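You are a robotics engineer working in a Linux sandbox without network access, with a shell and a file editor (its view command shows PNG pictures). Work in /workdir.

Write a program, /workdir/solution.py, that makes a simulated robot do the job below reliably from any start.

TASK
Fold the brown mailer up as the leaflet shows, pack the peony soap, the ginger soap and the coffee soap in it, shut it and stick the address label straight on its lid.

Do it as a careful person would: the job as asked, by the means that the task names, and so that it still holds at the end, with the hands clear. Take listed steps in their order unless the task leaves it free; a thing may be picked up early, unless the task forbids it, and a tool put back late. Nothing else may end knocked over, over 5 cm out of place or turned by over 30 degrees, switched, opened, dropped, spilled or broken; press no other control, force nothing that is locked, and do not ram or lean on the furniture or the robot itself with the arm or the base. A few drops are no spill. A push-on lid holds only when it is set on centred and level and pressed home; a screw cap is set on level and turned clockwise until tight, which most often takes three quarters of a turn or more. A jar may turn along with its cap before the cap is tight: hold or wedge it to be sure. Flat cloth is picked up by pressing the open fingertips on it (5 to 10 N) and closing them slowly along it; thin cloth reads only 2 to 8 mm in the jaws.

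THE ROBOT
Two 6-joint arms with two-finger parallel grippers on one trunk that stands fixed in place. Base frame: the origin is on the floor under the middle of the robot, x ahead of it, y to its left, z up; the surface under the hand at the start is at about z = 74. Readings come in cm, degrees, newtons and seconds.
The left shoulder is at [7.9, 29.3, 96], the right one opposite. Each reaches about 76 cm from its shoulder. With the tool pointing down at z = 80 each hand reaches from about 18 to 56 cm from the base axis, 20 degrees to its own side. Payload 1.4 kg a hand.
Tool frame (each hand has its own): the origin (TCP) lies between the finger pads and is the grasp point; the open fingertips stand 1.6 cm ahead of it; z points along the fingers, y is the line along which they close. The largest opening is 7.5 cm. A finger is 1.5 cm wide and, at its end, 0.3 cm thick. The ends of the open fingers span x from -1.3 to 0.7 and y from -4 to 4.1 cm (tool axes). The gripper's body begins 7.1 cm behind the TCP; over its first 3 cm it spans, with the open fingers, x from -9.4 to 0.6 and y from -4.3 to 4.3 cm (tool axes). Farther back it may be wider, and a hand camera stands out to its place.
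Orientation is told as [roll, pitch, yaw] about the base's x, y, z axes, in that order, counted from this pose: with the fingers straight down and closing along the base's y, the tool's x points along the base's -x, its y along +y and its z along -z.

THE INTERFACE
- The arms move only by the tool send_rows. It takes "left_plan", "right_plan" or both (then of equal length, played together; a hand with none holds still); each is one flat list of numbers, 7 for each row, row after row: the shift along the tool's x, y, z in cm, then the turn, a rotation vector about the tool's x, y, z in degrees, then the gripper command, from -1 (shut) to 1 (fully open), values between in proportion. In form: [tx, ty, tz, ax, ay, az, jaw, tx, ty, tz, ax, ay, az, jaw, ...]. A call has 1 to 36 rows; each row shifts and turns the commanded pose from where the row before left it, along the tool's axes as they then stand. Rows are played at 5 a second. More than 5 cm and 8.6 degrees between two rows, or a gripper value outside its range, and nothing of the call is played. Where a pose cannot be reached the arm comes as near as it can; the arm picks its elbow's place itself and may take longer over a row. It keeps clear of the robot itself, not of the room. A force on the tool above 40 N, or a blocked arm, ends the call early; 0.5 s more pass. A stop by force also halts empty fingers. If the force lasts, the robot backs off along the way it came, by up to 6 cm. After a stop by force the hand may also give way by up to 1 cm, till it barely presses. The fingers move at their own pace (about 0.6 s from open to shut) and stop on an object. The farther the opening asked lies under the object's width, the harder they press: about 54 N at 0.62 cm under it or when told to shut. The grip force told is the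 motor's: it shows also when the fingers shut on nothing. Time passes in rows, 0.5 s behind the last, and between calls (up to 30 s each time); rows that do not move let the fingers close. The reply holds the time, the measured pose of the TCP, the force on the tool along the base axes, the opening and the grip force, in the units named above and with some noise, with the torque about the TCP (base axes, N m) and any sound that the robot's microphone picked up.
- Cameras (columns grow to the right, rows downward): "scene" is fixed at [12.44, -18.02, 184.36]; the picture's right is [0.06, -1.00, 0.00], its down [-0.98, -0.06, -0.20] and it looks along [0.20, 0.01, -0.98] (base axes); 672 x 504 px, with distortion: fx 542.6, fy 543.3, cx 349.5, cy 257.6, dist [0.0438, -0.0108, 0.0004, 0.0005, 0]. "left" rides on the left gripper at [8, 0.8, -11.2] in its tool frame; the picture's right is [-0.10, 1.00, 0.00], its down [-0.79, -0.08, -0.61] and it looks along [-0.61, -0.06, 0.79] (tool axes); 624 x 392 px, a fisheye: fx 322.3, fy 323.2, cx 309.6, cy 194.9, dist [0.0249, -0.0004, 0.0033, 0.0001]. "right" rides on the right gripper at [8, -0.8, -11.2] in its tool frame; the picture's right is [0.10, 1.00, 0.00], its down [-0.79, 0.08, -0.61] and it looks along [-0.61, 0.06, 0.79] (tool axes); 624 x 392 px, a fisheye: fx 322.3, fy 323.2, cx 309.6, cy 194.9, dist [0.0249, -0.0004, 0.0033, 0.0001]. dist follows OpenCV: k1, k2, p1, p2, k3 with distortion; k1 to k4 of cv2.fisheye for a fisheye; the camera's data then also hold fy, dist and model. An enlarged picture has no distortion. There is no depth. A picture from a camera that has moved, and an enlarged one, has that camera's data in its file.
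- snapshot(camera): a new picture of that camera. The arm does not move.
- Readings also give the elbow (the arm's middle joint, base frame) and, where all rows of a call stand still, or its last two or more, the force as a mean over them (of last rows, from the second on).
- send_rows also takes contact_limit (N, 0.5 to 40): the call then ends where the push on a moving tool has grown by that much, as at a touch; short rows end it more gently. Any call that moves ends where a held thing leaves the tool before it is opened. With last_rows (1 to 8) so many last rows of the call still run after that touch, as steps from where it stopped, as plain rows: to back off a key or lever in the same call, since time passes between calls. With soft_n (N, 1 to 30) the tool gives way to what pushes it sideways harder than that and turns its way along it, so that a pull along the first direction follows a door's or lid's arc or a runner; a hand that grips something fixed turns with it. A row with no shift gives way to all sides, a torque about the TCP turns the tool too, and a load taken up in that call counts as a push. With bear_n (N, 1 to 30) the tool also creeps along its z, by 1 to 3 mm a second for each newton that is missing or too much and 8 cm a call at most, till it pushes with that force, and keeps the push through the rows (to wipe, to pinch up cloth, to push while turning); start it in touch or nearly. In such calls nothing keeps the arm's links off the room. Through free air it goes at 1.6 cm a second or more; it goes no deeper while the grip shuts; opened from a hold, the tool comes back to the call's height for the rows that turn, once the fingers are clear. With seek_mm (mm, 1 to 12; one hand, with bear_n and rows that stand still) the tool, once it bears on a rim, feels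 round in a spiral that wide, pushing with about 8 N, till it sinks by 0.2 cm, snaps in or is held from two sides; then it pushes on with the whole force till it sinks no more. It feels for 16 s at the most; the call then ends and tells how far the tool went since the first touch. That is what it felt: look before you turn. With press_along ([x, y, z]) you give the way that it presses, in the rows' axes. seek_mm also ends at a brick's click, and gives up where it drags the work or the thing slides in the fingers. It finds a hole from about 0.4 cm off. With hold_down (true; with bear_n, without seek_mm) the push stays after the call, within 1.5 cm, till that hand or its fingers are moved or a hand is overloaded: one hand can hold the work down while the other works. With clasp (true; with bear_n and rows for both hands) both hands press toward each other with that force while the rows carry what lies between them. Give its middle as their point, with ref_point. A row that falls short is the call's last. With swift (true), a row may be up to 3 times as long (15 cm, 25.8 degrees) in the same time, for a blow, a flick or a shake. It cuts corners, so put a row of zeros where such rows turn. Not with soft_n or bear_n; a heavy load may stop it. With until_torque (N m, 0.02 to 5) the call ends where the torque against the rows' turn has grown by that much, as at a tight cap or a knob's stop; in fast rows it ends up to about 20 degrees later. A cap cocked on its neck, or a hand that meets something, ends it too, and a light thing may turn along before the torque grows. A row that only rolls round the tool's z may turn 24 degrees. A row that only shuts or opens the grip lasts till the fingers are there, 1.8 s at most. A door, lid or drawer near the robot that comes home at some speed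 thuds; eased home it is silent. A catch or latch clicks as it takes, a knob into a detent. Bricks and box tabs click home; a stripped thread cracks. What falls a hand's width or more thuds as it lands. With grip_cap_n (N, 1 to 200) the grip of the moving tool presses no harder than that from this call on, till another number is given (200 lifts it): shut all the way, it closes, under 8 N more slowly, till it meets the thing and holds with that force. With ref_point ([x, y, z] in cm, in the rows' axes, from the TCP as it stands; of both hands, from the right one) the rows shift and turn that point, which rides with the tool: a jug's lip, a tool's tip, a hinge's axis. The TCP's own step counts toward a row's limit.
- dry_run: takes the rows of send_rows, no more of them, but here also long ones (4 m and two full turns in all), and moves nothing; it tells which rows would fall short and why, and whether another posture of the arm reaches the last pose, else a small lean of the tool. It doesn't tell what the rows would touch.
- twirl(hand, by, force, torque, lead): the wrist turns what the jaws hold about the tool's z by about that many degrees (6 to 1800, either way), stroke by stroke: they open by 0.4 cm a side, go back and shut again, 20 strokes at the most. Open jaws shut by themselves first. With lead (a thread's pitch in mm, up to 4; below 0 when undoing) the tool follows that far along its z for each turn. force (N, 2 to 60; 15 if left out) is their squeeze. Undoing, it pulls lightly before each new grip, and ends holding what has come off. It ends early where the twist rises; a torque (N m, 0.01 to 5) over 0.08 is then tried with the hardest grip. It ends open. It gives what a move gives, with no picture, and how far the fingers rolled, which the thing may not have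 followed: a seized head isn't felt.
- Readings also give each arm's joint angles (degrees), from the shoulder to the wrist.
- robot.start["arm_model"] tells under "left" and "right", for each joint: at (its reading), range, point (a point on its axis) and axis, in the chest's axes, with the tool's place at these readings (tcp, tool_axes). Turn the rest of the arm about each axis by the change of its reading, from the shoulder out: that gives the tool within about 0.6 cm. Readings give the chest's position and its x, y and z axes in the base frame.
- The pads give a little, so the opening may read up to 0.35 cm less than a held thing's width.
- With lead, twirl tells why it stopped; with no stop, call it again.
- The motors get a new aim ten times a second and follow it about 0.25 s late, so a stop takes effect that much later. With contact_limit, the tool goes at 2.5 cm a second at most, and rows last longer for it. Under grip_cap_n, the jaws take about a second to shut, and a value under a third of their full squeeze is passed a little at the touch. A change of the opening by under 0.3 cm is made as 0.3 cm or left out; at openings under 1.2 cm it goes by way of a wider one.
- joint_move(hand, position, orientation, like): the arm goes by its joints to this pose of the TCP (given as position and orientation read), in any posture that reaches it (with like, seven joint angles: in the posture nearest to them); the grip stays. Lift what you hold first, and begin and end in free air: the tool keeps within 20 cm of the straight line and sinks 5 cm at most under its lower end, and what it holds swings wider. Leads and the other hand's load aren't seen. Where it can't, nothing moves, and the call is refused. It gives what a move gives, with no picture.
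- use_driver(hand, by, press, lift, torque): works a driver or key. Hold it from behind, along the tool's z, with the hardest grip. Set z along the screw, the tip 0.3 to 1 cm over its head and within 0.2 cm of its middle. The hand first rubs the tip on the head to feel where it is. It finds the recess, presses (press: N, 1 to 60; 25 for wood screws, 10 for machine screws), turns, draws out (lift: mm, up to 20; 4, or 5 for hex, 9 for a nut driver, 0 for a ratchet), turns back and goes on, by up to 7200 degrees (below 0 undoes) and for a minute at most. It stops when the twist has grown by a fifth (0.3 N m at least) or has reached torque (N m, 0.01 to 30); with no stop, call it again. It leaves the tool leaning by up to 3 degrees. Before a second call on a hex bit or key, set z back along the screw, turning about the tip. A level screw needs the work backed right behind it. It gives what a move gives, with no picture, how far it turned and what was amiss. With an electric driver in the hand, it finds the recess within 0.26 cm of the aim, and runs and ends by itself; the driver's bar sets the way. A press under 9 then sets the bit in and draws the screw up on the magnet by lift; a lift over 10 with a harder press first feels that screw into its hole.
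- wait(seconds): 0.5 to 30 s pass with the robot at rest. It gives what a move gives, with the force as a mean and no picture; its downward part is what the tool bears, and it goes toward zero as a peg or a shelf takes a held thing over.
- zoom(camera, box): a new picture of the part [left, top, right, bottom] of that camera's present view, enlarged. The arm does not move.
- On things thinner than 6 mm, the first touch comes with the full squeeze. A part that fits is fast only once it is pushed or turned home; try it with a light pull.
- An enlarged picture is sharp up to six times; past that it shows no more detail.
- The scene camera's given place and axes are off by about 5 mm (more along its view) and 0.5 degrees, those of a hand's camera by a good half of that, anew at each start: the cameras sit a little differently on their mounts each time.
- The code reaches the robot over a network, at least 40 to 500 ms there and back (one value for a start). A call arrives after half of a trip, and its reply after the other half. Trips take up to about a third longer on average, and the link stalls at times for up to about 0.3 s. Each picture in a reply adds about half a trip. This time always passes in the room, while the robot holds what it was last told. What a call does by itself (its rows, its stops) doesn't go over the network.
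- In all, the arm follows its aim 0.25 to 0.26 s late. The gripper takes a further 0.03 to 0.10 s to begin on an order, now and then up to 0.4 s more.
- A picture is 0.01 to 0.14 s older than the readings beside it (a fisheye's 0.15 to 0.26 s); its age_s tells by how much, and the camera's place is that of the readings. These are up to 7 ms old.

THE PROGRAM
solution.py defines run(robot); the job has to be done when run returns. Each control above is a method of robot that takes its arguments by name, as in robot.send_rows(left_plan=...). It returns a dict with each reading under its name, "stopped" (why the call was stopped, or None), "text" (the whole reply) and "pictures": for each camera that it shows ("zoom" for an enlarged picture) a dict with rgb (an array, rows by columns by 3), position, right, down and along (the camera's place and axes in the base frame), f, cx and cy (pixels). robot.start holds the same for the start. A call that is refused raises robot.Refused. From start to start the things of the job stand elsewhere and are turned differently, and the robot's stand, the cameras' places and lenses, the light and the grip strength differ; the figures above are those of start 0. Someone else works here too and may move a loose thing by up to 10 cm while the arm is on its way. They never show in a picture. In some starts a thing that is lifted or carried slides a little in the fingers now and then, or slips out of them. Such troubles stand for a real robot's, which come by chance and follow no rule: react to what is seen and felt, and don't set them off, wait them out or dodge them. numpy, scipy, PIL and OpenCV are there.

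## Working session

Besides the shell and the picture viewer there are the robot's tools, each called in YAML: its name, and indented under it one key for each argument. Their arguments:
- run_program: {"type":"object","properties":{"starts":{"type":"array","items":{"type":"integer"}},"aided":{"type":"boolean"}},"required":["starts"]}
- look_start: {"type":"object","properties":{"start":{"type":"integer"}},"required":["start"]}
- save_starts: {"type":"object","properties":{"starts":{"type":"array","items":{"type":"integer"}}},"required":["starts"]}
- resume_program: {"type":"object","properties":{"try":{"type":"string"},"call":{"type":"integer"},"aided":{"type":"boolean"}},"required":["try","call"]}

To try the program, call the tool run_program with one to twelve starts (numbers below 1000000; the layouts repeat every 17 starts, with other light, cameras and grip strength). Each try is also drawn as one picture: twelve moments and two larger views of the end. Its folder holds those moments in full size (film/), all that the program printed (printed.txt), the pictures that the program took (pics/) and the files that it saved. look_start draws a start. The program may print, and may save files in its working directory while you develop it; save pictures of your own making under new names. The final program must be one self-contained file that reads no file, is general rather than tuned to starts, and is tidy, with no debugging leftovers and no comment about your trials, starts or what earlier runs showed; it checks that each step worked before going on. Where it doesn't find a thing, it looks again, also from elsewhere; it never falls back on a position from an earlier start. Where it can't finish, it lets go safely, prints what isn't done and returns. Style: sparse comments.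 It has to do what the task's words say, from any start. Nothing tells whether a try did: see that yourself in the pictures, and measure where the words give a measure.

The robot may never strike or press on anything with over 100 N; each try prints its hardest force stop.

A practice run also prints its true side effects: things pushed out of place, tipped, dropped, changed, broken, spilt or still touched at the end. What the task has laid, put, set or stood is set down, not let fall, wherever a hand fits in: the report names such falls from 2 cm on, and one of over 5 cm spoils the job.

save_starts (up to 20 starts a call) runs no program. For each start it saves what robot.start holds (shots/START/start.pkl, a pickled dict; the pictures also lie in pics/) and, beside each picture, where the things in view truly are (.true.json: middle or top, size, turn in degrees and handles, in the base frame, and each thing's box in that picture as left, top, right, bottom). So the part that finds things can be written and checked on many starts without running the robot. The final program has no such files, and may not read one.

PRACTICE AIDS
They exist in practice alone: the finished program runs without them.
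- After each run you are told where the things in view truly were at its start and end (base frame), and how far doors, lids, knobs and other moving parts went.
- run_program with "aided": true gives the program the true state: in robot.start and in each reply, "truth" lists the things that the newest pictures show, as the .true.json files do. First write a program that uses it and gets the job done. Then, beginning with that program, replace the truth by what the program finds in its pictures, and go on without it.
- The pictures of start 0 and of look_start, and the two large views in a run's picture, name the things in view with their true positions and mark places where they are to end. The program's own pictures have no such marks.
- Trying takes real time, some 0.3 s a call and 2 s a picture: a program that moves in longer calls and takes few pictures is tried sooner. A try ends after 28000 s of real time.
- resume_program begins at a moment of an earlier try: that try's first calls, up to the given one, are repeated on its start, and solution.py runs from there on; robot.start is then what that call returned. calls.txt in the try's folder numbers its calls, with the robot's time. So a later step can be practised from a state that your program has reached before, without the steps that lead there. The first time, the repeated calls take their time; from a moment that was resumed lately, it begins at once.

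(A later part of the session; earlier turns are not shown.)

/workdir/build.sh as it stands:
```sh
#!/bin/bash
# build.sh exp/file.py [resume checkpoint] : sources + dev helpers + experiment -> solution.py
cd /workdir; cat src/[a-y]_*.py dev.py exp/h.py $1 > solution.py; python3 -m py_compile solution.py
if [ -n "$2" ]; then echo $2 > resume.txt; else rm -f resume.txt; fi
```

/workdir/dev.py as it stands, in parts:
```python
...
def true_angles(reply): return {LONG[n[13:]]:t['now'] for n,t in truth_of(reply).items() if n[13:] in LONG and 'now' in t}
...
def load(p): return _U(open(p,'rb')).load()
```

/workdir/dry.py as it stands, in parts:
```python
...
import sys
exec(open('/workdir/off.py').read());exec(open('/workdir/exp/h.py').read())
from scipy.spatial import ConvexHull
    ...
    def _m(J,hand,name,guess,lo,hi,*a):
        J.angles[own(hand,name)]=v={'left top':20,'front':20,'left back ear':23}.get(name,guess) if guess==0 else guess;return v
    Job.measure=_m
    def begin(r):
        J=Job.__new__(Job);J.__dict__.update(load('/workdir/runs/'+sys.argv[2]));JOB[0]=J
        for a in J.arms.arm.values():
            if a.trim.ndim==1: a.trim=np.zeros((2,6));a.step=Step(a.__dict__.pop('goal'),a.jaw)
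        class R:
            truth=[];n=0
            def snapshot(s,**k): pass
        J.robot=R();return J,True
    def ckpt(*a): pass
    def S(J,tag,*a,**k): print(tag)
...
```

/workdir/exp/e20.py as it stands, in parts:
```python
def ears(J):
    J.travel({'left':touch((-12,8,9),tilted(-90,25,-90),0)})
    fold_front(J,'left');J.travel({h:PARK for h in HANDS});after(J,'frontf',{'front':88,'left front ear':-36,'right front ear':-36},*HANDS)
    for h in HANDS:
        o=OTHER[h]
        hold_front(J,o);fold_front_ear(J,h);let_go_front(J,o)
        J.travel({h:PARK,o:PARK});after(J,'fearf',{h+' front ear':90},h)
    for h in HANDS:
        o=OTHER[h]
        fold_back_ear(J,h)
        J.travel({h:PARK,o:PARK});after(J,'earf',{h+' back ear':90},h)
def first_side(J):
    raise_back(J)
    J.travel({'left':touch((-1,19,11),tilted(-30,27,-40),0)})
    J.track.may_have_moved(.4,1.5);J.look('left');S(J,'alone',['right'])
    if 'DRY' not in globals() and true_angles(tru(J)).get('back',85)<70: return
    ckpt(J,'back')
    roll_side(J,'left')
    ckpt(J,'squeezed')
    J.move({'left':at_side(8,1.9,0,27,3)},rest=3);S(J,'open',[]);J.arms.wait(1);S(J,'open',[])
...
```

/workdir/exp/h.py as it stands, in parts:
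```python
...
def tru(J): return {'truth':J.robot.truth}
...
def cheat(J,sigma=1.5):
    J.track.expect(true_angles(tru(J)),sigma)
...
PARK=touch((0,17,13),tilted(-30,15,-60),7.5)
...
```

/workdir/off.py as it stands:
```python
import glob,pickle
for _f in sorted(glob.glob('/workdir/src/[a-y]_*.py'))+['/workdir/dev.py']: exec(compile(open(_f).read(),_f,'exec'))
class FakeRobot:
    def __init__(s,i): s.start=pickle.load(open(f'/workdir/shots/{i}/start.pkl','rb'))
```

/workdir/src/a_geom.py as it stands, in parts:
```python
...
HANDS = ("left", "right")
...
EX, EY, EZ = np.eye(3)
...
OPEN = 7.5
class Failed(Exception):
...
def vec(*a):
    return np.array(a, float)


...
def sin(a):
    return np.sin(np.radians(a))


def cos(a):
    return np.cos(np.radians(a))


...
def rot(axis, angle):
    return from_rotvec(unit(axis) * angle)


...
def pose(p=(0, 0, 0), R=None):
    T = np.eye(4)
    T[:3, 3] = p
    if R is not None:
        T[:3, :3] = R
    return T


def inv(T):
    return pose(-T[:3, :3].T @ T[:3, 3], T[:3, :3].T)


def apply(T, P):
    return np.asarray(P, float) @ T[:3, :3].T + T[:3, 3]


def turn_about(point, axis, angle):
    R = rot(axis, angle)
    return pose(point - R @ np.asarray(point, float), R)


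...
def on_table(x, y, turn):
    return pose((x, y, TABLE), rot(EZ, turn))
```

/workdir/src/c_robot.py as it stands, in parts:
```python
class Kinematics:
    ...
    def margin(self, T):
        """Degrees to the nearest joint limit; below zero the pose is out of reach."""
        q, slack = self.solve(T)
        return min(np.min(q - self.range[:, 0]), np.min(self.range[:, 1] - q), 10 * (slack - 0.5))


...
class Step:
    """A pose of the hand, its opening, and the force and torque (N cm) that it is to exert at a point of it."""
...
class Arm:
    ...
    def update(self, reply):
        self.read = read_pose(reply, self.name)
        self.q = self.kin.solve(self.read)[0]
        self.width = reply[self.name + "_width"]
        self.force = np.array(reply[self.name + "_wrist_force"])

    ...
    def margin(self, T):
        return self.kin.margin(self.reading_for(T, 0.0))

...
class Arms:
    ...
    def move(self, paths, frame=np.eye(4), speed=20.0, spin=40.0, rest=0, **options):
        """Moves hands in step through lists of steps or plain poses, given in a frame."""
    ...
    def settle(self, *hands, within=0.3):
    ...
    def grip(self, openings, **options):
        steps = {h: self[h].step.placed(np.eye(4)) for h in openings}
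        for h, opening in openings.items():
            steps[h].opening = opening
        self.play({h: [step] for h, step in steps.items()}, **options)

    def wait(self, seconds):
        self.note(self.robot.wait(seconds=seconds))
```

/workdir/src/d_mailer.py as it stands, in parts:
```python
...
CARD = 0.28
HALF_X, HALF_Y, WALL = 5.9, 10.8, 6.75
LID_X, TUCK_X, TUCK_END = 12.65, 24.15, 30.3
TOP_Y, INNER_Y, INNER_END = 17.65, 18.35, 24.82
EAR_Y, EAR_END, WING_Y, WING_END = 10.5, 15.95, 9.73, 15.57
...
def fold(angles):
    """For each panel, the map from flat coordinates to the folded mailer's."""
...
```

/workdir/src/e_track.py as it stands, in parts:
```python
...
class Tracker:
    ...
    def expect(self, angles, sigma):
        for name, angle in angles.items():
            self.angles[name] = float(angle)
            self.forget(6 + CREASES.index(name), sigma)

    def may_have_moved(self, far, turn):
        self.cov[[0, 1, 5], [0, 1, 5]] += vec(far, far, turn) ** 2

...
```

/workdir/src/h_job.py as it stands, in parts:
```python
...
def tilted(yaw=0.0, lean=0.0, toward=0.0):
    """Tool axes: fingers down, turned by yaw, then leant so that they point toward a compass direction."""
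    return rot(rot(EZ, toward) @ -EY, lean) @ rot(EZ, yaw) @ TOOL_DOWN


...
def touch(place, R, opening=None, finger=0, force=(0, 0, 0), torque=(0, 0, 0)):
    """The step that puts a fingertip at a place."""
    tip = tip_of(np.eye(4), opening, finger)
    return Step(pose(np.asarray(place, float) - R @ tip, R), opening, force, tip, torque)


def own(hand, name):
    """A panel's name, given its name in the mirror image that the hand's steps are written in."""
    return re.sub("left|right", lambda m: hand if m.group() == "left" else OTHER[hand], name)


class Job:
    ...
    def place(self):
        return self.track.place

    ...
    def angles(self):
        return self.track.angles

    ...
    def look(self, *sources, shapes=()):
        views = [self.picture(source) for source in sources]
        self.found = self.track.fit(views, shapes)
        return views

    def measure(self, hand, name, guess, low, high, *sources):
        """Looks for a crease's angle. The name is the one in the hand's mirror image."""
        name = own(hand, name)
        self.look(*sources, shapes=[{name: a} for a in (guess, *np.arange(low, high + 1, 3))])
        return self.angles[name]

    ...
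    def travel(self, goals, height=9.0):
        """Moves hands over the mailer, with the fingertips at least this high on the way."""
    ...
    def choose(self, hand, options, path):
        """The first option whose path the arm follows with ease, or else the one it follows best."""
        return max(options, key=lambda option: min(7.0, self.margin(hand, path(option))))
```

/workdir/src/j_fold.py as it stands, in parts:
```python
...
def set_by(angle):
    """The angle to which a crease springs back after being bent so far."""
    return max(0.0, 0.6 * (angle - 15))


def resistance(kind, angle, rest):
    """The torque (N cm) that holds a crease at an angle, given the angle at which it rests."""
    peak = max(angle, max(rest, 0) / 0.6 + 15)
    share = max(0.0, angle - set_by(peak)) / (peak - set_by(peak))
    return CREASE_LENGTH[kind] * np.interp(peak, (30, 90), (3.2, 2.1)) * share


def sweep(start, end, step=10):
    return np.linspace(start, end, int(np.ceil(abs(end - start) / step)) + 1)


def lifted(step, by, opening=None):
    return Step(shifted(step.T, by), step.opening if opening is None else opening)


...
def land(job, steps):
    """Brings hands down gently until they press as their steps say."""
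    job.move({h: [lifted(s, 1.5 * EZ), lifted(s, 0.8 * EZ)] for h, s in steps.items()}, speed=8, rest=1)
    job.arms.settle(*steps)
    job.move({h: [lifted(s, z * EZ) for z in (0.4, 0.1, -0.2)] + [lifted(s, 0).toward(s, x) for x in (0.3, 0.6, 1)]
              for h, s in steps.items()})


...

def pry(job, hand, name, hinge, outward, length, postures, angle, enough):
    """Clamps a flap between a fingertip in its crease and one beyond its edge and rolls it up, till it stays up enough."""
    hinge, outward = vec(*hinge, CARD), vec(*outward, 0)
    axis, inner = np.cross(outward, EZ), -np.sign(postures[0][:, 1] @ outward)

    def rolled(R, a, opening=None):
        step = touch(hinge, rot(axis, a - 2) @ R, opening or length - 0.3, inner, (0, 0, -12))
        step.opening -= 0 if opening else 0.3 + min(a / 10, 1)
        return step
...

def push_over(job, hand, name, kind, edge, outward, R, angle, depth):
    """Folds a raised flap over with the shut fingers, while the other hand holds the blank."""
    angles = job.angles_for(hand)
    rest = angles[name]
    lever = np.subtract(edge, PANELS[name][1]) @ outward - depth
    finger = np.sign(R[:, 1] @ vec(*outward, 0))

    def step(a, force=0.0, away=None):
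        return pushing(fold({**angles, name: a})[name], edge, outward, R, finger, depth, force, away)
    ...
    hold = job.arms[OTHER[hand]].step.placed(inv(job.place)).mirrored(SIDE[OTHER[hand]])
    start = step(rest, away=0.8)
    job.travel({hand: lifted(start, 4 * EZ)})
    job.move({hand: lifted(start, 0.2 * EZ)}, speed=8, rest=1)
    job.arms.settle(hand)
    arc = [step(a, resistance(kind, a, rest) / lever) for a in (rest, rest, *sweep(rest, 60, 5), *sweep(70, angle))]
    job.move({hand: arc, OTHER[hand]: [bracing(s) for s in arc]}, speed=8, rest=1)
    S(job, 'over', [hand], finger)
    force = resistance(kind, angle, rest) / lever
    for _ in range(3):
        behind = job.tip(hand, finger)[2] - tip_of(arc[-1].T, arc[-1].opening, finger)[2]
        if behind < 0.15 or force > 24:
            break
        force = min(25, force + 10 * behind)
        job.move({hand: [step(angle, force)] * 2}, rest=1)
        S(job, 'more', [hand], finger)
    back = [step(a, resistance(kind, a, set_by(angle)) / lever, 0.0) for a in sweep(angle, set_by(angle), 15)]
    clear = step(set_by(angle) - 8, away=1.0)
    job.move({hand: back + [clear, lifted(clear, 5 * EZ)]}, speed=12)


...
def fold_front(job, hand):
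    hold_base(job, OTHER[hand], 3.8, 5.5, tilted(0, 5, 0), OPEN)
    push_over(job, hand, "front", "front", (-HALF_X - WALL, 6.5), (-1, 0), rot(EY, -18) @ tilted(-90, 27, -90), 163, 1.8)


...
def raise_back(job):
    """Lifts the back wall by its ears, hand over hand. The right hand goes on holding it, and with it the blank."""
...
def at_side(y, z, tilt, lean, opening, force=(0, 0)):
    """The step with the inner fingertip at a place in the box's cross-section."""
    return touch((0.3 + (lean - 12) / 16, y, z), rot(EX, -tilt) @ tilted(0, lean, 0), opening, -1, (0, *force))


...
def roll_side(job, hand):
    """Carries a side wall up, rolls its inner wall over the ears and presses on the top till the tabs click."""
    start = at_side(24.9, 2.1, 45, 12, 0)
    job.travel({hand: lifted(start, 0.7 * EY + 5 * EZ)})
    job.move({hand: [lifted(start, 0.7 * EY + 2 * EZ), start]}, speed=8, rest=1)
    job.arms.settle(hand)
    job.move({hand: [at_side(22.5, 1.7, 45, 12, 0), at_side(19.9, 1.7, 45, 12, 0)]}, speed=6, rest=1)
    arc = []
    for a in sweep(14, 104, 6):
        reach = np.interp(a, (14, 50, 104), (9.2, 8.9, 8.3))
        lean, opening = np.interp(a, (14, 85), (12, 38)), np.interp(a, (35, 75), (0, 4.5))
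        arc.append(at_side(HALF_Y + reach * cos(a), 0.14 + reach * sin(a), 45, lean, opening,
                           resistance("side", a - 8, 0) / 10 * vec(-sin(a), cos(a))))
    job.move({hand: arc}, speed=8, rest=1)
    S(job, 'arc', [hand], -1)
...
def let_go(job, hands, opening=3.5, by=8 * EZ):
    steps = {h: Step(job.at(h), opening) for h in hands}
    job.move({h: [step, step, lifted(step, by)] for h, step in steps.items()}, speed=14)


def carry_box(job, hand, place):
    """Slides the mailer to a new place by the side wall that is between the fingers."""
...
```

```bash
cd /workdir; python3 - <<'E'
s=open('src/j_fold.py').read()
a=s.index("def pry(job");b=s.index("def push_over(")
s=s[:a]+'''def pry(job, hand, name, kind, hinge, outward, length, postures, angle, enough):
    """Clamps a flap between a fingertip in its crease and one beyond its edge and rolls it up, till it stays up enough."""
    hinge, outward = vec(*hinge, CARD), vec(*outward, 0)
    axis, inner = np.cross(outward, EZ), -np.sign(postures[0][:, 1] @ outward)
    clamp = max(13, 1.9 * resistance(kind, 15, 0) / length)
    press = -0.9 * clamp * EZ

    def rolled(R, a):
        step = touch(hinge, rot(axis, a - 2) @ R, length - 0.3, inner, press)
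        step.opening -= 0.3 + min(a / 10, 1)
        return step

    R = job.choose(hand, postures, lambda R: rolled(R, angle))
    turns = [a for a in (0, 0, 1, 2, 4, 7, *sweep(10, angle, 5)) if job.margin(hand, rolled(R, a)) > 2]
    down = touch(hinge - 0.35 * outward, rot(axis, -2.3) @ R, min(OPEN, length + 1.2), inner)
    rest = job.angles[own(hand, name)]
    for _ in range(5):
        if rest > enough:
            return
        job.travel({hand: lifted(down, (2.5 + length * sin(rest)) * EZ)})
        job.look(hand)
        land(job, {hand: Step(down.T, down.opening, (0, 0, -12))})
        job.move({hand: Step(down.T, length - 0.4, (0, 0, -12))}, rest=5, grip_cap_n=20)
        S(job, 'clamp', [hand], inner)
        job.move({hand: [rolled(R, a) for a in turns]}, grip_cap_n=clamp)
        S(job, 'rolled', [hand], inner)
        free = touch(hinge + 0.3 * EZ, rot(axis, turns[-1] - 2) @ R, OPEN, inner)
        job.move({hand: [free, touch(hinge + 2 * EZ, rot(axis, 25) @ R, OPEN, inner), lifted(down, 7 * EZ, OPEN)]},
                 rest=2, grip_cap_n=200)
        job.track.may_have_moved(0.4, 1.5)
        rest = job.measure(hand, name, 0, 6, enough + 18, hand)
    if rest < enough:
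        raise Failed(f"the {own(hand, name)} flap would not lift")


def pry_side(job, hand):
    pry(job, hand, "left inner", "side", (0, INNER_Y), (0, 1), INNER_END - INNER_Y, [tilted(0, a, 0) for a in (10, 18, 26)], 60, 18)


def pry_back_ear(job, hand):
    pry(job, hand, "left back ear", "ear", (8.6, EAR_Y), (0, 1), EAR_END - EAR_Y, [tilted(0, a, 0) for a in (15, 22, 28)], 55, 14)


def pry_front(job, hand):
    pry(job, hand, "front", "front", (-HALF_X, 6), (-1, 0), WALL, [tilted(-90, a, -90) for a in (12, 20, 27)], 48, 14)


'''+s[b:]
a=s.index("    force = resistance(kind, angle, rest) / lever\n");b=s.index("    back = [step(a, resistance(kind, a, set_by(angle)) / lever")
s=s[:a]+'''    job.move({hand: [step(angle + 4, x * resistance(kind, angle, rest) / lever) for x in (1.5, 2.1, 2.7)]}, rest=1)
    S(job, 'more', [hand], finger)
'''+s[b:]
s=s.replace("tilted(-90, 27, -90), 163, 1.8)","tilted(-90, 27, -90), 170, 1.8)")
s=s.replace('''    start = at_side(24.9, 2.1, 45, 12, 0)
''','''    low = min(2.0, 0.3 + 3.3 * sin(job.angles[hand + " inner"]))
    start = at_side(25.1, low, 45, 12, 0)
''').replace("[at_side(22.5, 1.7, 45, 12, 0), at_side(19.9","[at_side(23.2, low, 45, 12, 0), at_side(19.9")
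open('src/j_fold.py','w').write(s)
open('src/l_shut.py','w').write('''

UPRIGHT = {"back": 90}


def on_wing(angle, opening, rest=None):
    """The step that has a wing of the upright lid between the fingers."""
    crease = apply(fold(UPRIGHT)["lid"], (18.4, WING_Y, CARD / 2))
    T = turn_about(crease, EZ, angle) @ touch(crease + 2.2 * EY, tilted(-90, 45, -90)).T
    return Step(T, opening, torque=EZ * (0 if rest is None else resistance("wing", angle, rest)))


def astride_wing(angle, rest, away=0.0):
    """The step with one finger behind the lid and the tip of the other on a wing's outer face."""
    wing = fold({**UPRIGHT, "left wing": angle})["left wing"]
    tip = apply(wing, (19.6, WING_Y + 3.6, -0.1 - away))
    opening = HALF_X + CARD / 2 + np.interp(angle, (100, 140), (1.0, -0.1)) - tip[0] - 0.12
    push = wing[:3, 2] * (0, 1, 0) * resistance("wing", angle, rest) / 3.6
    return touch(tip, tilted(-90, 62, -90), max(0.0, opening), -1, push)


def both(path):
    return dict.fromkeys(HANDS, path)


def backed(step, by, opening=None):
    return lifted(step, -by * step.T[:3, 2], opening)


def fold_wings(job):
    """Turns both wings in by a pinch, then squeezes them flat on the lid so that they stay square to it."""
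    job.travel(both(backed(on_wing(0, 4.5), 7)), height=15)
    job.move(both(on_wing(0, 4.5)), speed=10, rest=1)
    job.arms.settle(*HANDS)
    job.arms.grip(dict.fromkeys(HANDS, 0))
    S(job, 'pinched')
    job.move(both([on_wing(a, 0, 0) for a in sweep(0, 108, 7)]), rest=1)
    S(job, 'turned')
    rest = set_by(105)
    free = on_wing(rest, 3.0)
    job.move(both([on_wing(a, 0, rest) for a in sweep(108, rest, 8)] + [free, free, backed(free, 7)]), speed=12)
    S(job, 'free')
    start = astride_wing(rest, rest, 0.8)
    job.move(both([backed(start, 6), start]), speed=12, rest=1)
    job.arms.settle(*HANDS)
    job.move(both([astride_wing(a, rest) for a in sweep(rest, 130, 8)]), rest=1)
    S(job, 'swept', HANDS, -1)
    job.move(both([astride_wing(a, rest) for a in sweep(135, 178, 8)]), rest=3)
    S(job, 'flat', HANDS, -1)
    clear = astride_wing(88, 92, 1.0)
    job.move(both([astride_wing(a, 92) for a in sweep(170, 90, 10)] + [clear, backed(clear, 6)]), speed=12)
    job.track.expect({"left wing": 92, "right wing": 92}, 4)


def on_tuck(angle, tilt, opening, rest=None):
    """The step that has the tuck flap of the upright lid between the fingers."""
    crease = apply(fold(UPRIGHT)["lid"], (TUCK_X, 1, CARD / 2))
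    T = turn_about(crease, -EY, angle) @ touch(crease + 1.8 * EZ, tilted(-90, tilt, -90)).T
    if rest is None:
        return Step(T, opening)
    torque = resistance("tuck", angle, rest)
    return Step(T, opening, (torque / 13, 0, -10), apply(inv(T), crease), -torque * EY)


def start_tuck(job, hand):
    tilt = job.choose(hand, (30, 40, 20), lambda tilt: [on_tuck(a, tilt, 0, 0) for a in (0, 45, 90)])
    job.travel({hand: lifted(on_tuck(0, tilt, 5), 6.5 * EZ)}, height=26.5)
    job.move({hand: on_tuck(0, tilt, 5)}, speed=10, rest=1)
    job.arms.settle(hand)
    job.arms.grip({hand: 0})
    job.move({hand: [on_tuck(a, tilt, 0, 0) for a in (0, *sweep(0, 90, 6))]}, rest=1)
    S(job, 'turned', [hand])
    rest = set_by(86)
    free = on_tuck(rest, tilt, 3.5)
    job.move({hand: [on_tuck(a, tilt, 0, rest) for a in sweep(90, rest, 8)] + [free, free, backed(free, 7)]}, speed=12)
    job.track.expect({"tuck": rest, "lid": 0}, 5)


def astride_corner(lid, tuck, lean, slack=0.0, away=0.0, force=(0, 0, 0)):
    """The step with one fingertip on the tuck flap and the other behind the lid, either side of their crease."""
    frames = fold({**UPRIGHT, "lid": lid, "tuck": tuck})
    tip = apply(frames["tuck"], (TUCK_X + 3.6, 1, -0.1 - away))
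    opening = apply(inv(frames["lid"]), tip)[2] / cos(lid - lean) - 0.12 + slack
    return touch(tip, rot(EY, -lean) @ tilted(-90, 27, -90), opening, -1, force)


def on_lid(lid, lean, opening, press):
    tip = apply(fold({**UPRIGHT, "lid": lid})["lid"], (TUCK_X - 3.3, 1, 0))
    return touch(tip, rot(EY, -lean) @ tilted(-90, 27, -90), opening, 1, -press * EZ)


def shut_lid(job, hand):
    """Takes the lid by its corner with the tuck flap squeezed in, brings that flap inside the front wall and presses the lid home."""
    rest, lid, bent = job.angles["tuck"], job.angles["lid"], 120
    start = astride_corner(lid, rest, 5, 2.5, 1.2)
    job.travel({hand: lifted(start, 3 * EZ)}, height=25)
    job.move({hand: start}, speed=8, rest=1)
    job.arms.settle(hand)
    job.move({hand: [astride_corner(lid, t, np.interp(t, (rest, 100), (5, -22)), np.interp(t, (95, bent), (2, 0)),
                                    force=-EZ * resistance("tuck", t, rest) / 3.6) for t in sweep(rest, bent, 7)]}, rest=2)
    S(job, 'corner', [hand], -1)

    def lowered(a):
        down = np.interp(a, (15, 67), (10, 6))
        return astride_corner(a, bent, a - 24, force=(min(0, down * sin(a) - resistance("lid", a, lid) / 8.5) / cos(a), 0, -down))

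    for part in (sweep(lid, 30, 5), sweep(35, 55, 5), sweep(58, 67, 3)):
        job.move({hand: [lowered(a) for a in part]}, rest=1)
        S(job, 'lowered', [hand], -1)
    job.move({hand: [on_lid(68, 30, 5.4, 6), on_lid(70, 15, 6.8, 7)]}, rest=1)
    S(job, 'opened', [hand], 1)
    job.move({hand: [on_lid(a, 12, 7.2, 8) for a in sweep(74, 90, 4)] + [on_lid(92, 12, 7.2, 12)]}, rest=2)
    S(job, 'pressed', [hand], 1)
    job.move({hand: [on_lid(90, 12, 7.2, 3), lifted(on_lid(90, 12, 7.2, 0), 7 * EZ)]}, speed=10)
    job.track.expect({"tuck": 90, "lid": 90, "left wing": 90, "right wing": 90}, 3)
''')
E
cat > exp/e24.py <<'E'
def run(robot):
    J,resumed=begin(robot)
    J.track.expect({h+p:90 for h in HANDS for p in (' outer',' top',' inner',' front ear',' back ear')},.3);J.track.expect({'front':90,'back':90},1)
    let_go(J,['right']);J.travel({h:PARK for h in HANDS})
    fold_wings(J)
    J.move({'right':touch((-3,22,15),tilted(-60,45,-70),7.5)})
    start_tuck(J,'left')
    shut_lid(J,'left')
E
python3 dry.py exp/e24.py 038_start10/ck_back.pkl 2>&1| tail -62
```

```text
    r n5 m52 rw/body:-0.3 L/body:-0.2 T/body:-0.2 rt/rootB:0.8 ro/rootB:0.8 
    l n9 m35  | r n9 m44 T/body:-0.3 
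    l n13 m18  | r n13 m31  
    l n5 m23  | r n5 m36  
    l n1 m35 lw/rootA:-0.2 lw/tipA:-0.2 lw/tipB:-0.1 lw/rootB:-0.1 | r n1 m46 rw/rootB:-0.1 rw/tipB:-0.1 rw/tipA:-0.1 rw/rootA:-0.1 
pinched
    l n18 m35 lw/tipA:-0.2 lw/rootA:-0.2 lw/tipB:-0.1 lw/rootB:-0.1 T/body:0.6 | r n18 m42 rw/tipB:-0.2 rw/rootB:-0.1 rw/tipA:-0.1 rw/rootA:-0.1 T/body:0.6 hands 3.1
turned
    l n13 m49 T/body:0.6 lw/rootA:0.6 | r n13 m39 T/body:0.6 rw/rootB:0.6 
free
    l n12 m14 lw/rootA:1.0 | r n12 m22 rw/rootB:1.0 
    l n12 m25 T/rootA:0.2 lw/rootA:0.2 L/rootA:0.2 | r n12 m28 T/rootB:0.2 L/rootB:0.2 rw/rootB:0.2 
swept
    l n10 m26 T/rootA:-0.1 lw/rootA:-0.1 L/rootA:-0.1 L/tipA:-0.1 lw/tipA:-0.1 | r n10 m30 T/rootB:-0.1 L/rootB:-0.1 rw/rootB:-0.1 L/tipB:-0.1 rw/tipB:-0.1 
flat
    l n13 m20 T/rootA:-0.1 lw/rootA:-0.1 L/rootA:-0.1 L/tipA:-0.1 lw/tipA:-0.1 | r n13 m27 T/rootB:-0.1 L/rootB:-0.1 rw/rootB:-0.1 L/tipB:-0.1 rw/tipB:-0.1 
    r n4 m31  
    l n10 m-49!!  
    l n5 m-16!!  
    l n1 m12 T/rootA:-0.2 T/tipA:-0.2 T/tipB:-0.1 T/rootB:-0.1 
    l n18 m2!! T/rootA:-0.8 T/tipA:-0.3 T/tipB:-0.1 T/rootB:-0.1 
turned
    l n12 m2!! T/tipA:-0.2 T/rootA:0.8 
    l n9 m-4!!  
    l n3 m3  
    l n15 m-152!! T/rootB:-0.6 T/tipB:-0.4 L/rootA:0.7 
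corner
    l n8 m-146!! T/rootA:-1.2 T/rootB:-1.2 T/body:-0.9 L/rootA:-0.5 L/tipA:-0.3 
lowered
    l n6 m50 T/body:-0.4 T/rootA:-0.2 
lowered
    l n5 m39  
lowered
    l n5 m42  
opened
    l n8 m57  
pressed
    l n5 m57  
```

```bash
cd /workdir; cat > /tmp/t.py <<'E'
exec(open('/workdir/off.py').read())
J=Job.__new__(Job);J.__dict__.update(load('/workdir/runs/038_start10/ck_back.pkl'))
for a in J.arms.arm.values(): a.error[:]=0
print(J.arms['left'].kin.range)
for box in ((39,-1,0),(39,9,0),(44,5,0),(36,5,0)):
    J.track.place=on_table(*box);print(box)
    for tilt in (25,35,45,55):
        m=[J.margin('left',on_tuck(a,tilt,0,0)) for a in (0,20,45,70,90)]
        m2=[J.margin('left',touch((2.5,1,17),rot(EY,-l)@tilted(-90,tilt,-90))) for l in (-25,-15,-5,5)]
        m3=[J.margin('left',touch((3,1,23),rot(EY,-l)@tilted(-90,tilt,-90))) for l in (0,10,20)]
        m4=[J.margin('left',touch((-5,1,8),rot(EY,-l)@tilted(-90,tilt,-90))) for l in (15,45,55)]
        print('  ',tilt,np.round(m),np.round(m2),np.round(m3),np.round(m4))
E
python3 /tmp/t.py
```

```text
[[-148.  173.]
 [ -88.  118.]
 [   2.  175.]
 [ -88.   88.]
 [   2.  178.]
 [-118.  118.]]
(39, -1, 0)
   25 [15. 48. 59. 39. -0.] [-72.   4.  22.  37.] [14. 29. 43.] [56. 35. 31.]
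   35 [28. 58. 52. 33. -4.] [-0. 19. 34. 47.] [27. 40. 53.] [48. 27. 23.]
   45 [40. 60. 47. 30. -6.] [17. 32. 46. 53.] [38. 51. 61.] [40. 22. 17.]
   55 [40. 49. 43. 26. -7.] [30. 34. 39. 43.] [41. 45. 50.] [34. 18.  5.]
(39, 9, 0)
   25 [ 19.  49.  44.  21. -15.] [-10.   8.  23.  37.] [16. 31. 44.] [40. 15. 10.]
   35 [  25.   51.   40.   18. -166.] [-1. 15. 30. 44.] [23. 37. 50.] [35. 10.  5.]
   45 [  31.   49.   37.   17. -165.] [ 7. 22. 36. 47.] [29. 42. 50.] [30.  7.  2.]
   55 [ 35.  39.  36.  18. -17.] [14. 28. 34. 36.] [35. 37. 40.] [27.  6. -6.]
(44, 5, 0)
   25 [ 1. 45. 52. 36. -2.] [-160.  -26.   14.   31.] [ 6. 25. 41.] [56. 30. 24.]
   35 [17. 53. 49. 33. -5.] [-79.   4.  23.  40.] [17. 33. 48.] [50. 25. 19.]
   45 [27. 52. 47. 31. -5.] [-8. 15. 32. 48.] [26. 41. 53.] [44. 21. 17.]
   55 [36. 41. 46. 30. -4.] [ 9. 26. 35. 38.] [35. 39. 42.] [41. 20.  9.]
(36, 5, 0)
   25 [ 23.  51.  44.  23. -13.] [-1. 14. 28. 41.] [20. 33. 46.] [41. 19. 15.]
   35 [ 32.  59.  39.  18. -17.] [ 9. 23. 36. 49.] [29. 41. 53.] [33. 12.  8.]
   45 [  40.   56.   34.   16. -164.] [18. 32. 45. 50.] [37. 49. 57.] [27.  7.  3.]
   55 [  37.   44.   31.   15. -165.] [29. 32. 36. 39.] [37. 41. 45.] [ 22.   4. -12.]
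```

```bash
cd /workdir; python3 - <<'E'
s=open('src/l_shut.py').read()
a=s.index("def on_tuck(")
b=s.index("def astride_corner(")
s=s[:a]+'''def on_tuck(angle, opening, rest=None):
    """The step that has the tuck flap of the upright lid between the fingers."""
    crease = apply(fold(UPRIGHT)["lid"], (TUCK_X, 0.5, CARD / 2))
    T = turn_about(crease, -EY, angle) @ touch(crease + 1.8 * EZ, tilted(-90, 42, -90)).T
    if rest is None:
        return Step(T, opening)
    torque = resistance("tuck", angle, rest)
    return Step(T, opening, (torque / 13, 0, -10), apply(inv(T), crease), -torque * EY)


def start_tuck(job, hand):
    """Bends the tuck flap forward by a pinch, as far as the wrist goes."""
    turns = [a for a in sweep(0, 88, 4) if job.margin(hand, on_tuck(a, 0)) > 5]
    start = on_tuck(0, 5)
    job.travel({hand: lifted(start, 12 * EY + EZ)}, height=20)
    job.move({hand: start}, speed=12, rest=1)
    job.arms.settle(hand)
    job.arms.grip({hand: 0})
    job.move({hand: [on_tuck(a, 0, 0) for a in (0, *sweep(0, turns[-1], 6))]}, rest=1)
    S(job, 'turned', [hand])
    rest = set_by(turns[-1] - 4)
    free = on_tuck(rest, 3.5)
    job.move({hand: [on_tuck(a, 0, rest) for a in sweep(turns[-1], rest, 8)] + [free, free, backed(free, 7.5)]}, speed=12)
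    job.track.expect({"tuck": rest, "lid": 0}, 5)


'''+s[b:]
s=s.replace("rot(EY, -lean) @ tilted(-90, 27, -90)","rot(EY, -lean) @ tilted(-90, 40, -90)")
s=s.replace('''    job.travel({hand: lifted(start, 3 * EZ)}, height=25)
    job.move({hand: start}, speed=8, rest=1)
''','''    job.move({hand: [lifted(start, 3 * EZ + 4 * EY), start]}, speed=10, rest=1)
''')
s=s.replace('''    job.move({hand: [astride_corner(lid, t, np.interp(t, (rest, 100), (5, -22)), np.interp(t, (95, bent), (2, 0)),
''','''    job.move({hand: [astride_corner(lid + t / 15, t, np.interp(t, (rest, 100), (5, -12)), np.interp(t, (95, bent), (2, 0)),
''')
s=s.replace("astride_corner(a, bent, a - 24,","astride_corner(a, bent, a - 21,").replace("sweep(lid, 30, 5)","sweep(lid + 8, 30, 5)")
s=s.replace("(19.6, WING_Y + 3.6, -0.1 - away)","(20, WING_Y + 3.6, -0.1 - away)").replace("tilted(-90, 62, -90)","tilted(-90, 60, -90)")
open('src/l_shut.py','w').write(s)
E
cat > exp/e25.py <<'E'
def sides(J):
    raise_back(J)
    J.travel({'left':touch((-1,19,11),tilted(-30,27,-40),0)})
    J.track.may_have_moved(.4,1.5);J.look('left');S(J,'alone',['right'])
    if 'DRY' not in globals() and true_angles(tru(J)).get('back',85)<70: raise Failed('back')
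    roll_side(J,'left')
    let_go(J,['right'],by=vec(-4,0,7))
    J.travel({'right':touch((-3,19,11),tilted(-30,27,-40),0)})
    carry_box(J,'left',J.place@pose((0,10,0)))
    J.look('right');S(J,'carried')
    roll_side(J,'right')
    let_go(J,['right']);J.move({'right':touch((-3,17,12),tilted(-30,27,-40),7.5)})
    carry_box(J,'left',J.place@pose((0,-6,0)))
    let_go(J,['left'])
    J.travel({h:touch((-3,17,12),tilted(-30,27,-40),7.5) for h in HANDS})
    J.track.may_have_moved(.6,2);J.look(*HANDS);S(J,'box',[])
def lid(J):
    fold_wings(J)
    J.move({h:touch((-2,20,17),tilted(-70,50,-60),7.5) for h in HANDS},rest=3)
    J.track.may_have_moved(1,3);J.look(*HANDS);S(J,'wings',[])
    ckpt(J,'wings')
    start_tuck(J,'left')
    J.track.may_have_moved(1,3);J.look('right');S(J,'tuck',[]);cheat(J)
    shut_lid(J,'left')
    J.arms.wait(2);J.track.may_have_moved(1,3);J.look(*HANDS);S(J,'shut',[])
    ckpt(J,'shut')
def run(robot):
    J,resumed=begin(robot)
    J.travel({'right':PARK})
    pry_front(J,'left')
    for h in HANDS:
        pry_back_ear(J,h)
        pry_side(J,h)
        J.travel({h:PARK})
    ckpt(J,'pried')
    ears(J)
    ckpt(J,'ears')
    sides(J)
    ckpt(J,'box')
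    lid(J)
E
sed -i "s/{'left top':20,/{'left inner':25,/" dry.py
python3 dry.py exp/e25.py 026_start10/ck_placed.pkl > /tmp/d.txt 2>&1; grep -n '!!\|hands\|Error' /tmp/d.txt; tail -42 /tmp/d.txt
```

```text
49:NameError: name 'ears' is not defined. Did you mean: 'vars'?
rolled
    l n10 m6  
    l n17 m54  
    l n3 m74  
    l n6 m74 T/tipA:-0.4 B/tipB:-0.1 
    l n6 m74 T/tipA:-0.1 
clamp
    l n16 m4 B/tipB:-0.1 lbe/tipB:-0.1 
rolled
    l n11 m10  
    l n8 m55  
    l n3 m54  
    l n6 m54 T/tipA:-0.3 lt/tipB:-0.1 
    l n6 m54 T/tipA:-0.1 
clamp
    l n17 m15  
rolled
    l n12 m15  
    l n8 m37  
    r n10 m42  
    r n3 m71  
    r n6 m71 T/tipB:-0.3 B/tipA:-0.1 
    r n6 m71 T/tipB:-0.1 
clamp
    r n16 m12 B/tipA:-0.1 rbe/tipA:-0.1 
rolled
    r n11 m14  
    r n8 m51  
    r n3 m56  
    r n6 m56 T/tipB:-0.3 rt/tipA:-0.1 
    r n6 m56  
clamp
    r n17 m15  
rolled
    r n12 m15  
    r n8 m42  
Traceback (most recent call last):
  File "/workdir/dry.py", line 62, in <module>
    exec(open(sys.argv[1]).read());run(None)
                                   ~~~^^^^^^
  File "<string>", line 36, in run
NameError: name 'ears' is not defined. Did you mean: 'vars'?
```

```bash
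cd /workdir; python3 - <<'E'
s=open('exp/e20.py').read()
a=s.index('def ears(');b=s.index('def first_side')
open('exp/h.py','a').write(s[a:b])
E
python3 dry.py exp/e25.py 026_start10/ck_placed.pkl > /tmp/d.txt 2>&1; grep -n '!!\|hands\|Error' /tmp/d.txt; tail -46 /tmp/d.txt
```

```text
50:    l n24 m34 F/tipB:-0.2 F/rootB:0.7 | r n24 m46  hands 3.7
52:    l n4 m57  hands 3.6
63:    l n23 m46 lfe/tipB:-0.4 lfe/tipA:-0.4 lfe/rootA:0.3 lfe/rootB:0.4 F/rootB:0.6 hands 4.6
75:    r n23 m47 rfe/tipA:-0.4 rfe/tipB:-0.4 rfe/rootB:0.3 rfe/rootA:0.4 F/rootA:0.6 hands 4.6
86:    l n24 m66 lbe/tipA:-0.3 F/cam:0.6 lfe/cam:0.7 | r n24 m50 rfe/rootB:0.8 hands 3.2
88:    l n4 m70 F/cam:0.5 lfe/cam:0.6 hands 3.2
98:    r n24 m68 rbe/tipB:-0.3 F/cam:0.6 rfe/cam:0.7 rbe/rootB:1.0 | l n24 m40 lfe/rootA:0.8 lbe/rootA:0.9 hands 3.3
100:    r n4 m75 F/cam:0.5 rfe/cam:0.6 hands 3.2
166:    l n18 m35 lw/tipA:-0.3 lw/rootA:-0.3 lw/rootB:-0.0 T/body:0.7 | r n18 m46 rw/tipB:-0.3 rw/rootB:-0.3 rw/rootA:-0.0 T/body:0.7 hands 3.1
    r n5 m55 rt/body:0.2 ri/body:0.2 ro/body:0.3 rfe/body:0.5 
    r n5 m54  
    l n4 m32 lt/rootB:-0.7 li/rootB:-0.7 lo/tipA:-0.3 lo/rootA:-0.3 lt/rootA:-0.3 
    l n4 m34 li/rootB:-0.7 lt/rootB:-0.7 lo/rootB:-0.6 lbe/tipB:-0.3 lbe/rootB:-0.3 
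    l n2 m40 li/rootB:-0.7 lt/rootB:-0.7 lbe/tipB:-0.3 lbe/rootB:-0.3 lfe/rootB:-0.3 
    l n5 m40 lo/body:0.2 lt/body:0.3 li/body:0.3 lfe/body:0.6 
    l n9 m43  | r n9 m48  
box
    l n12 m17  | r n12 m32  
    l n5 m22  | r n5 m37  
    l n1 m35 lw/tipA:-0.3 lw/rootA:-0.3 lw/rootB:-0.0 | r n1 m46 rw/tipB:-0.3 rw/rootB:-0.3 rw/rootA:-0.0 
pinched
    l n18 m35 lw/tipA:-0.3 lw/rootA:-0.3 lw/rootB:-0.0 T/body:0.7 | r n18 m46 rw/tipB:-0.3 rw/rootB:-0.3 rw/rootA:-0.0 T/body:0.7 hands 3.1
turned
    l n13 m46 lw/rootA:0.7 T/body:0.7 | r n13 m44 rw/rootB:0.7 T/body:0.7 
free
    l n11 m12 lw/rootA:0.9 | r n11 m29 rw/rootB:0.9 
    l n12 m27 T/rootA:-0.0 L/rootA:0.0 lw/rootA:0.0 | r n12 m31 T/rootB:-0.0 L/rootB:0.0 rw/rootB:0.0 
swept
    l n10 m28 T/rootA:-0.3 L/tipA:-0.3 L/rootA:-0.3 T/tipA:-0.3 lw/rootA:-0.3 | r n10 m33 T/rootB:-0.3 L/tipB:-0.3 L/rootB:-0.3 T/tipB:-0.3 rw/rootB:-0.3 
flat
    l n13 m17 T/rootA:-0.3 L/rootA:-0.3 L/tipA:-0.3 T/tipA:-0.3 lw/rootA:-0.3 | r n13 m29 T/rootB:-0.3 L/rootB:-0.3 L/tipB:-0.3 T/tipB:-0.3 rw/rootB:-0.3 
    l n7 m28  | r n7 m34  
wings
    l n8 m16  
    l n6 m19  
    l n1 m29 T/rootA:-0.4 T/tipA:-0.4 T/rootB:0.1 
    l n17 m7 T/rootA:-0.8 T/tipA:-0.4 T/rootB:0.1 
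turned
    l n13 m7 T/tipA:-0.2 T/rootA:0.5 
tuck
    l n9 m19  
    l n15 m19 T/rootB:-0.8 T/body:-0.5 L/rootA:-0.5 T/rootA:-0.5 L/tipA:-0.4 
corner
    l n7 m21 T/body:-1.5 T/rootA:-1.2 T/rootB:-0.9 L/rootA:-0.6 L/tipA:-0.3 
lowered
    l n6 m35 T/body:0.7 T/rootA:0.9 
lowered
    l n5 m24  
lowered
    l n5 m28  
opened
    l n8 m42  
pressed
    l n5 m42  
shut
```

```bash
cd /workdir; ./build.sh exp/e25.py 026_start10/ck_placed.pkl
```

```text
(no output)
```

resume_program:
  try: "026_start10"
  call: 40
  aided: true

```text
start 10: the program crashed; ended at 190 s after 70 calls; force stops 0; side effects: none; picture: runs/044_start10/film.png
truly, at the start (base frame, cm): brown mailer middle [37.3, -3.3, 74.1], turned -107.0 degrees; peony soap middle [35.1, 31.4, 75.0], turned -165.0 degrees; brown mailer inside top [37.7, -3.4, 74.3], turned -107.0 degrees; ginger soap middle [59.8, 26.1, 75.0], turned -124.0 degrees; coffee soap middle [49.0, 29.2, 75.0], turned -1.0 degrees; address label middle [38.6, -40.0, 81.6], turned -86.0 degrees; brown mailer right outer wall middle [33.2, -16.9, 74.1], turned to -0.0 degrees (shut 90.0, open 0.0); brown mailer front wall middle [28.4, -0.6, 74.1], turned to 0.0 degrees (shut 90.0, open 0.0); brown mailer right front ear middle [24.7, -13.2, 74.1], turned to -0.0 degrees (shut 90.0, open 0.0); brown mailer right wall top middle [32.1, -20.5, 74.1], turned to 0.0 degrees (shut 90.0, open 0.0); brown mailer back wall middle [46.2, -6.0, 74.1], turned to -0.0 degrees (shut 90.0, open 0.0); brown mailer right back ear middle [42.3, -18.5, 74.1], turned to 0.0 degrees (shut 90.0, open 0.0); brown mailer right inner wall middle [31.0, -24.0, 74.1], turned to 0.0 degrees (shut 90.0, open 0.0); brown mailer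 left front ear middle [32.3, 11.9, 74.1], turned to -0.0 degrees (shut 90.0, open 0.0); brown mailer left outer wall middle [41.4, 10.3, 74.1], turned to -0.0 degrees (shut 90.0, open 0.0); brown mailer right lid wing middle [51.4, -20.3, 74.1], turned to 0.0 degrees (shut 90.0, open 0.0)
truly, at the end (base frame, cm): brown mailer middle [38.8, -2.0, 74.2], turned -91.0 degrees; peony soap middle [35.1, 31.4, 75.0], turned -165.0 degrees; brown mailer inside top [39.2, -2.0, 74.3], turned -91.0 degrees; ginger soap middle [59.8, 26.1, 75.0], turned -124.0 degrees; coffee soap middle [49.0, 29.2, 75.0], turned -1.0 degrees; address label middle [38.6, -40.0, 81.6], turned -86.0 degrees; brown mailer left inner wall middle [39.1, 19.3, 75.5], turned to 24.7 degrees (shut 90.0, open 0.0); brown mailer right inner wall middle [38.5, -23.4, 75.5], turned to 24.7 degrees (shut 90.0, open 0.0); brown mailer right wall top middle [38.6, -20.0, 74.2], turned to -0.8 degrees (shut 90.0, open 0.0); brown mailer left wall top middle [39.1, 15.9, 74.2], turned to -0.7 degrees (shut 90.0, open 0.0); brown mailer right outer wall middle [38.6, -16.3, 74.2], turned to 0.2 degrees (shut 90.0, open 0.0); brown mailer left outer wall middle [39.0, 12.2, 74.2], turned to 0.1 degrees (shut 90.0, open 0.0); brown mailer right front ear middle [30.2, -15.0, 76.2], turned to 0.0 degrees (shut 90.0, open 0.0); brown mailer left front ear middle [30.5, 11.2, 76.1], turned to -1.3 degrees (shut 90.0, open 0.0); brown mailer right back ear middle [47.8, -15.1, 75.2], turned to 23.1 degrees (shut 90.0, open 0.0); brown mailer left back ear middle [48.2, 10.7, 75.2], turned to 23.4 degrees (shut 90.0, open 0.0)
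truly, parts that move: brown mailer right outer wall turns from 90 (shut) to 0 (open) degrees: -0 at the start, -0.1 to 0.3 on the way, 0.2 at the end; brown mailer front wall turns from 90 (shut) to 0 (open) degrees: 0 at the start, 0 to 47.4 on the way, 38.3 at the end; brown mailer right front ear turns from 90 (shut) to 0 (open) degrees: -0 at the start, -0 to -0 on the way, 0 at the end; brown mailer right wall top turns from 90 (shut) to 0 (open) degrees: 0 at the start, -0.8 to 1.6 on the way, -0.8 at the end; brown mailer back wall turns from 90 (shut) to 0 (open) degrees: -0 at the start, -0.1 to -0 on the way, 0 at the end; brown mailer right back ear turns from 90 (shut) to 0 (open) degrees: 0 at the start, 0 to 55.7 on the way, 23.1 at the end; brown mailer right inner wall turns from 90 (shut) to 0 (open) degrees: 0 at the start, 0 to 58 on the way, 24.7 at the end; brown mailer left front ear turns from 90 (shut) to 0 (open) degrees: -0 at the start, -1.9 to 0.1 on the way, -1.3 at the end
-0.] x[ 2. -0. -14.] w6.4 g4 M[-0.1 -0.3] -0  
rolled l[-6. 5.8 0.6] e[ 0. -0.2 0.2][ 0. -1. -0.] x[ 1. 0. -14.] w6.2 g15 M[-0.1 -0.3] -0 F47 
  look49  [133 141] [38.81 -1.28] -0.4 
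  look51  [110 122] [38.96 -1.55] -0.9 
clamp l[ 8.8 11.4 0.1] e[ 0.2 0.4 -0.1][-0. 0. 1.] x[ -0. -1. -12.] w5.0 g4 M[-0.1 0.2] 1  
rolled l[ 9.1 10.5 0.9] e[ 0.5 -0.1 0.5][-0. -0. -0.] x[ -0. -1. -11.] w4.8 g10 M[-0.2 0.3] -0 lbe56 
  look59  [102 118] [38.79 -0.99] -0.1 
  look61  [104 119] [38.63 -0.99] 0.1 
clamp l[-0.1 19. 0.1] e[-0.1 0.3 -0.2][0. 0. 0.] x[ -0. -2. -11.] w6.2 g6 M[-0.1 0.3] -0 lbe24 
rolled l[ 0. 18.3 0.5] e[ 0. -0.1 0.2][-1. 0. 0.] x[ 0. -1. -10.] w6.0 g9 M[-0.1 0.2] -0 li58 lt2 
  look67  [112 132] [38.47 -0.54] -0.4 
  look70  [111 122] [38.59 -0.53] -0.4 
clamp r[ 8.2 10.8 -0.1] e[-0.4 -0.1 -0.4][-0. 1. 0.] x[ -0. -1. -11.] w5.2 g9 M[-0.1 -0.5] 0 li25 lt-1 
rolled r[ 8.2 10.6 0.6] e[-0.4 -0.1 0.1][-0. 1. -0.] x[ 1. -0. -11.] w4.5 g11 M[-0.2 -0.5] 0 rbe56 
  look76  [117 131] [38.41 -1.05] -0.0 
  look78  [ 99 114] [38.36 -1.09] -0.0 
clamp r[-0.5 18.9 -0.1] e[-0.5 0.2 -0.3][0. 1. 0.] x[-0. -1. -8.] w6.1 g4 M[-0.1 -0.5] 0 rbe23 
rolled r[-0.5 18.3 0.4] e[-0.5 -0.1 -0. ][-1. 1. 2.] x[ 2. -1. -9.] w5.9 g8 M[-0.2 -0.5] 1 ri58 rt2 
  look84  [124 136] [38.07 -1.63] 0.6 
== pried call 85
over l[-1.6 8.4 0.3] e[-0.6 1.9 -1. ][4. 1. 1.] x[ 0. -2. -7.] w5.0 M[0. 0.] 0 rt-1 
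more l[-1.8 8.7 -0.1] e[-0.9 2.2 -1. ][5. 1. 1.] x[ 2. -1. -25.] w4.9 M[0. 0.] 0  
  look99  [331 490] [38.2  -1.46] 0.4 lfe-36/0 rfe-37/0
frontf M[-0.1 -0.1] 1 ri25 
over l[-7.9 7.8 3.9] e[-2.9 0.6 -0. ][ 1. 6. -1.] x[-1. -0. -2.] w0.0 g46 r[-8. 7.3 2.6] e[-1.9 1.8 -1.8][4. 4. 0.] x[-0. -0. -1.] w0.0 g46 M[ 0.6 -0.5] -1 F38 
  look110  [158 202] [38.83 -1.84] -1.2 lfe95/-1
fearf M[-0. -0.2] 0  
Traceback (most recent call last):
  File "solution.py", line 1514, in run
    ears(J)
    ~~~~^^^
  File "solution.py", line 1474, in ears
    J.travel({h:PARK,o:PARK});after(J,'fearf',{h+' front ear':90},h)
                              ~~~~~^^^^^^^^^^^^^^^^^^^^^^^^^^^^^^^^^
  File "solution.py", line 1465, in after
    if v>0 and abs(true_angles(tru(J)).get(k,v)-v)>15: raise Failed(tag)
                                                       ^^^^^^^^^^^^^^^^^
<run_path>.Failed: fearf
```

```bash
cd /workdir; head -75 runs/044_start10/printed.txt | cut -c1-190
```

```text
  look43  [132 135] [39.06 -1.53] -0.7 
clamp l[-6.4 6.1 0.1] e[-0.3 0.1 -0.1][ 1. 0. -0.] x[ 2. -0. -14.] w6.4 g4 M[-0.1 -0.3] -0  
rolled l[-6. 5.8 0.6] e[ 0. -0.2 0.2][ 0. -1. -0.] x[ 1. 0. -14.] w6.2 g15 M[-0.1 -0.3] -0 F47 
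  look49  [133 141] [38.81 -1.28] -0.4 
  look51  [110 122] [38.96 -1.55] -0.9 
clamp l[ 8.8 11.4 0.1] e[ 0.2 0.4 -0.1][-0. 0. 1.] x[ -0. -1. -12.] w5.0 g4 M[-0.1 0.2] 1  
rolled l[ 9.1 10.5 0.9] e[ 0.5 -0.1 0.5][-0. -0. -0.] x[ -0. -1. -11.] w4.8 g10 M[-0.2 0.3] -0 lbe56 
  look59  [102 118] [38.79 -0.99] -0.1 
  look61  [104 119] [38.63 -0.99] 0.1 
clamp l[-0.1 19. 0.1] e[-0.1 0.3 -0.2][0. 0. 0.] x[ -0. -2. -11.] w6.2 g6 M[-0.1 0.3] -0 lbe24 
rolled l[ 0. 18.3 0.5] e[ 0. -0.1 0.2][-1. 0. 0.] x[ 0. -1. -10.] w6.0 g9 M[-0.1 0.2] -0 li58 lt2 
  look67  [112 132] [38.47 -0.54] -0.4 
  look70  [111 122] [38.59 -0.53] -0.4 
clamp r[ 8.2 10.8 -0.1] e[-0.4 -0.1 -0.4][-0. 1. 0.] x[ -0. -1. -11.] w5.2 g9 M[-0.1 -0.5] 0 li25 lt-1 
rolled r[ 8.2 10.6 0.6] e[-0.4 -0.1 0.1][-0. 1. -0.] x[ 1. -0. -11.] w4.5 g11 M[-0.2 -0.5] 0 rbe56 
  look76  [117 131] [38.41 -1.05] -0.0 
  look78  [ 99 114] [38.36 -1.09] -0.0 
clamp r[-0.5 18.9 -0.1] e[-0.5 0.2 -0.3][0. 1. 0.] x[-0. -1. -8.] w6.1 g4 M[-0.1 -0.5] 0 rbe23 
rolled r[-0.5 18.3 0.4] e[-0.5 -0.1 -0. ][-1. 1. 2.] x[ 2. -1. -9.] w5.9 g8 M[-0.2 -0.5] 1 ri58 rt2 
  look84  [124 136] [38.07 -1.63] 0.6 
== pried call 85
over l[-1.6 8.4 0.3] e[-0.6 1.9 -1. ][4. 1. 1.] x[ 0. -2. -7.] w5.0 M[0. 0.] 0 rt-1 
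more l[-1.8 8.7 -0.1] e[-0.9 2.2 -1. ][5. 1. 1.] x[ 2. -1. -25.] w4.9 M[0. 0.] 0  
  look99  [331 490] [38.2  -1.46] 0.4 lfe-36/0 rfe-37/0
frontf M[-0.1 -0.1] 1 ri25 
over l[-7.9 7.8 3.9] e[-2.9 0.6 -0. ][ 1. 6. -1.] x[-1. -0. -2.] w0.0 g46 r[-8. 7.3 2.6] e[-1.9 1.8 -1.8][4. 4. 0.] x[-0. -0. -1.] w0.0 g46 M[ 0.6 -0.5] -1 F38 
  look110  [158 202] [38.83 -1.84] -1.2 lfe95/-1
fearf M[-0. -0.2] 0  
Traceback (most recent call last):
  File "solution.py", line 1514, in run
    ears(J)
    ~~~~^^^
  File "solution.py", line 1474, in ears
    J.travel({h:PARK,o:PARK});after(J,'fearf',{h+' front ear':90},h)
                              ~~~~~^^^^^^^^^^^^^^^^^^^^^^^^^^^^^^^^^
  File "solution.py", line 1465, in after
    if v>0 and abs(true_angles(tru(J)).get(k,v)-v)>15: raise Failed(tag)
                                                       ^^^^^^^^^^^^^^^^^
<run_path>.Failed: fearf
```

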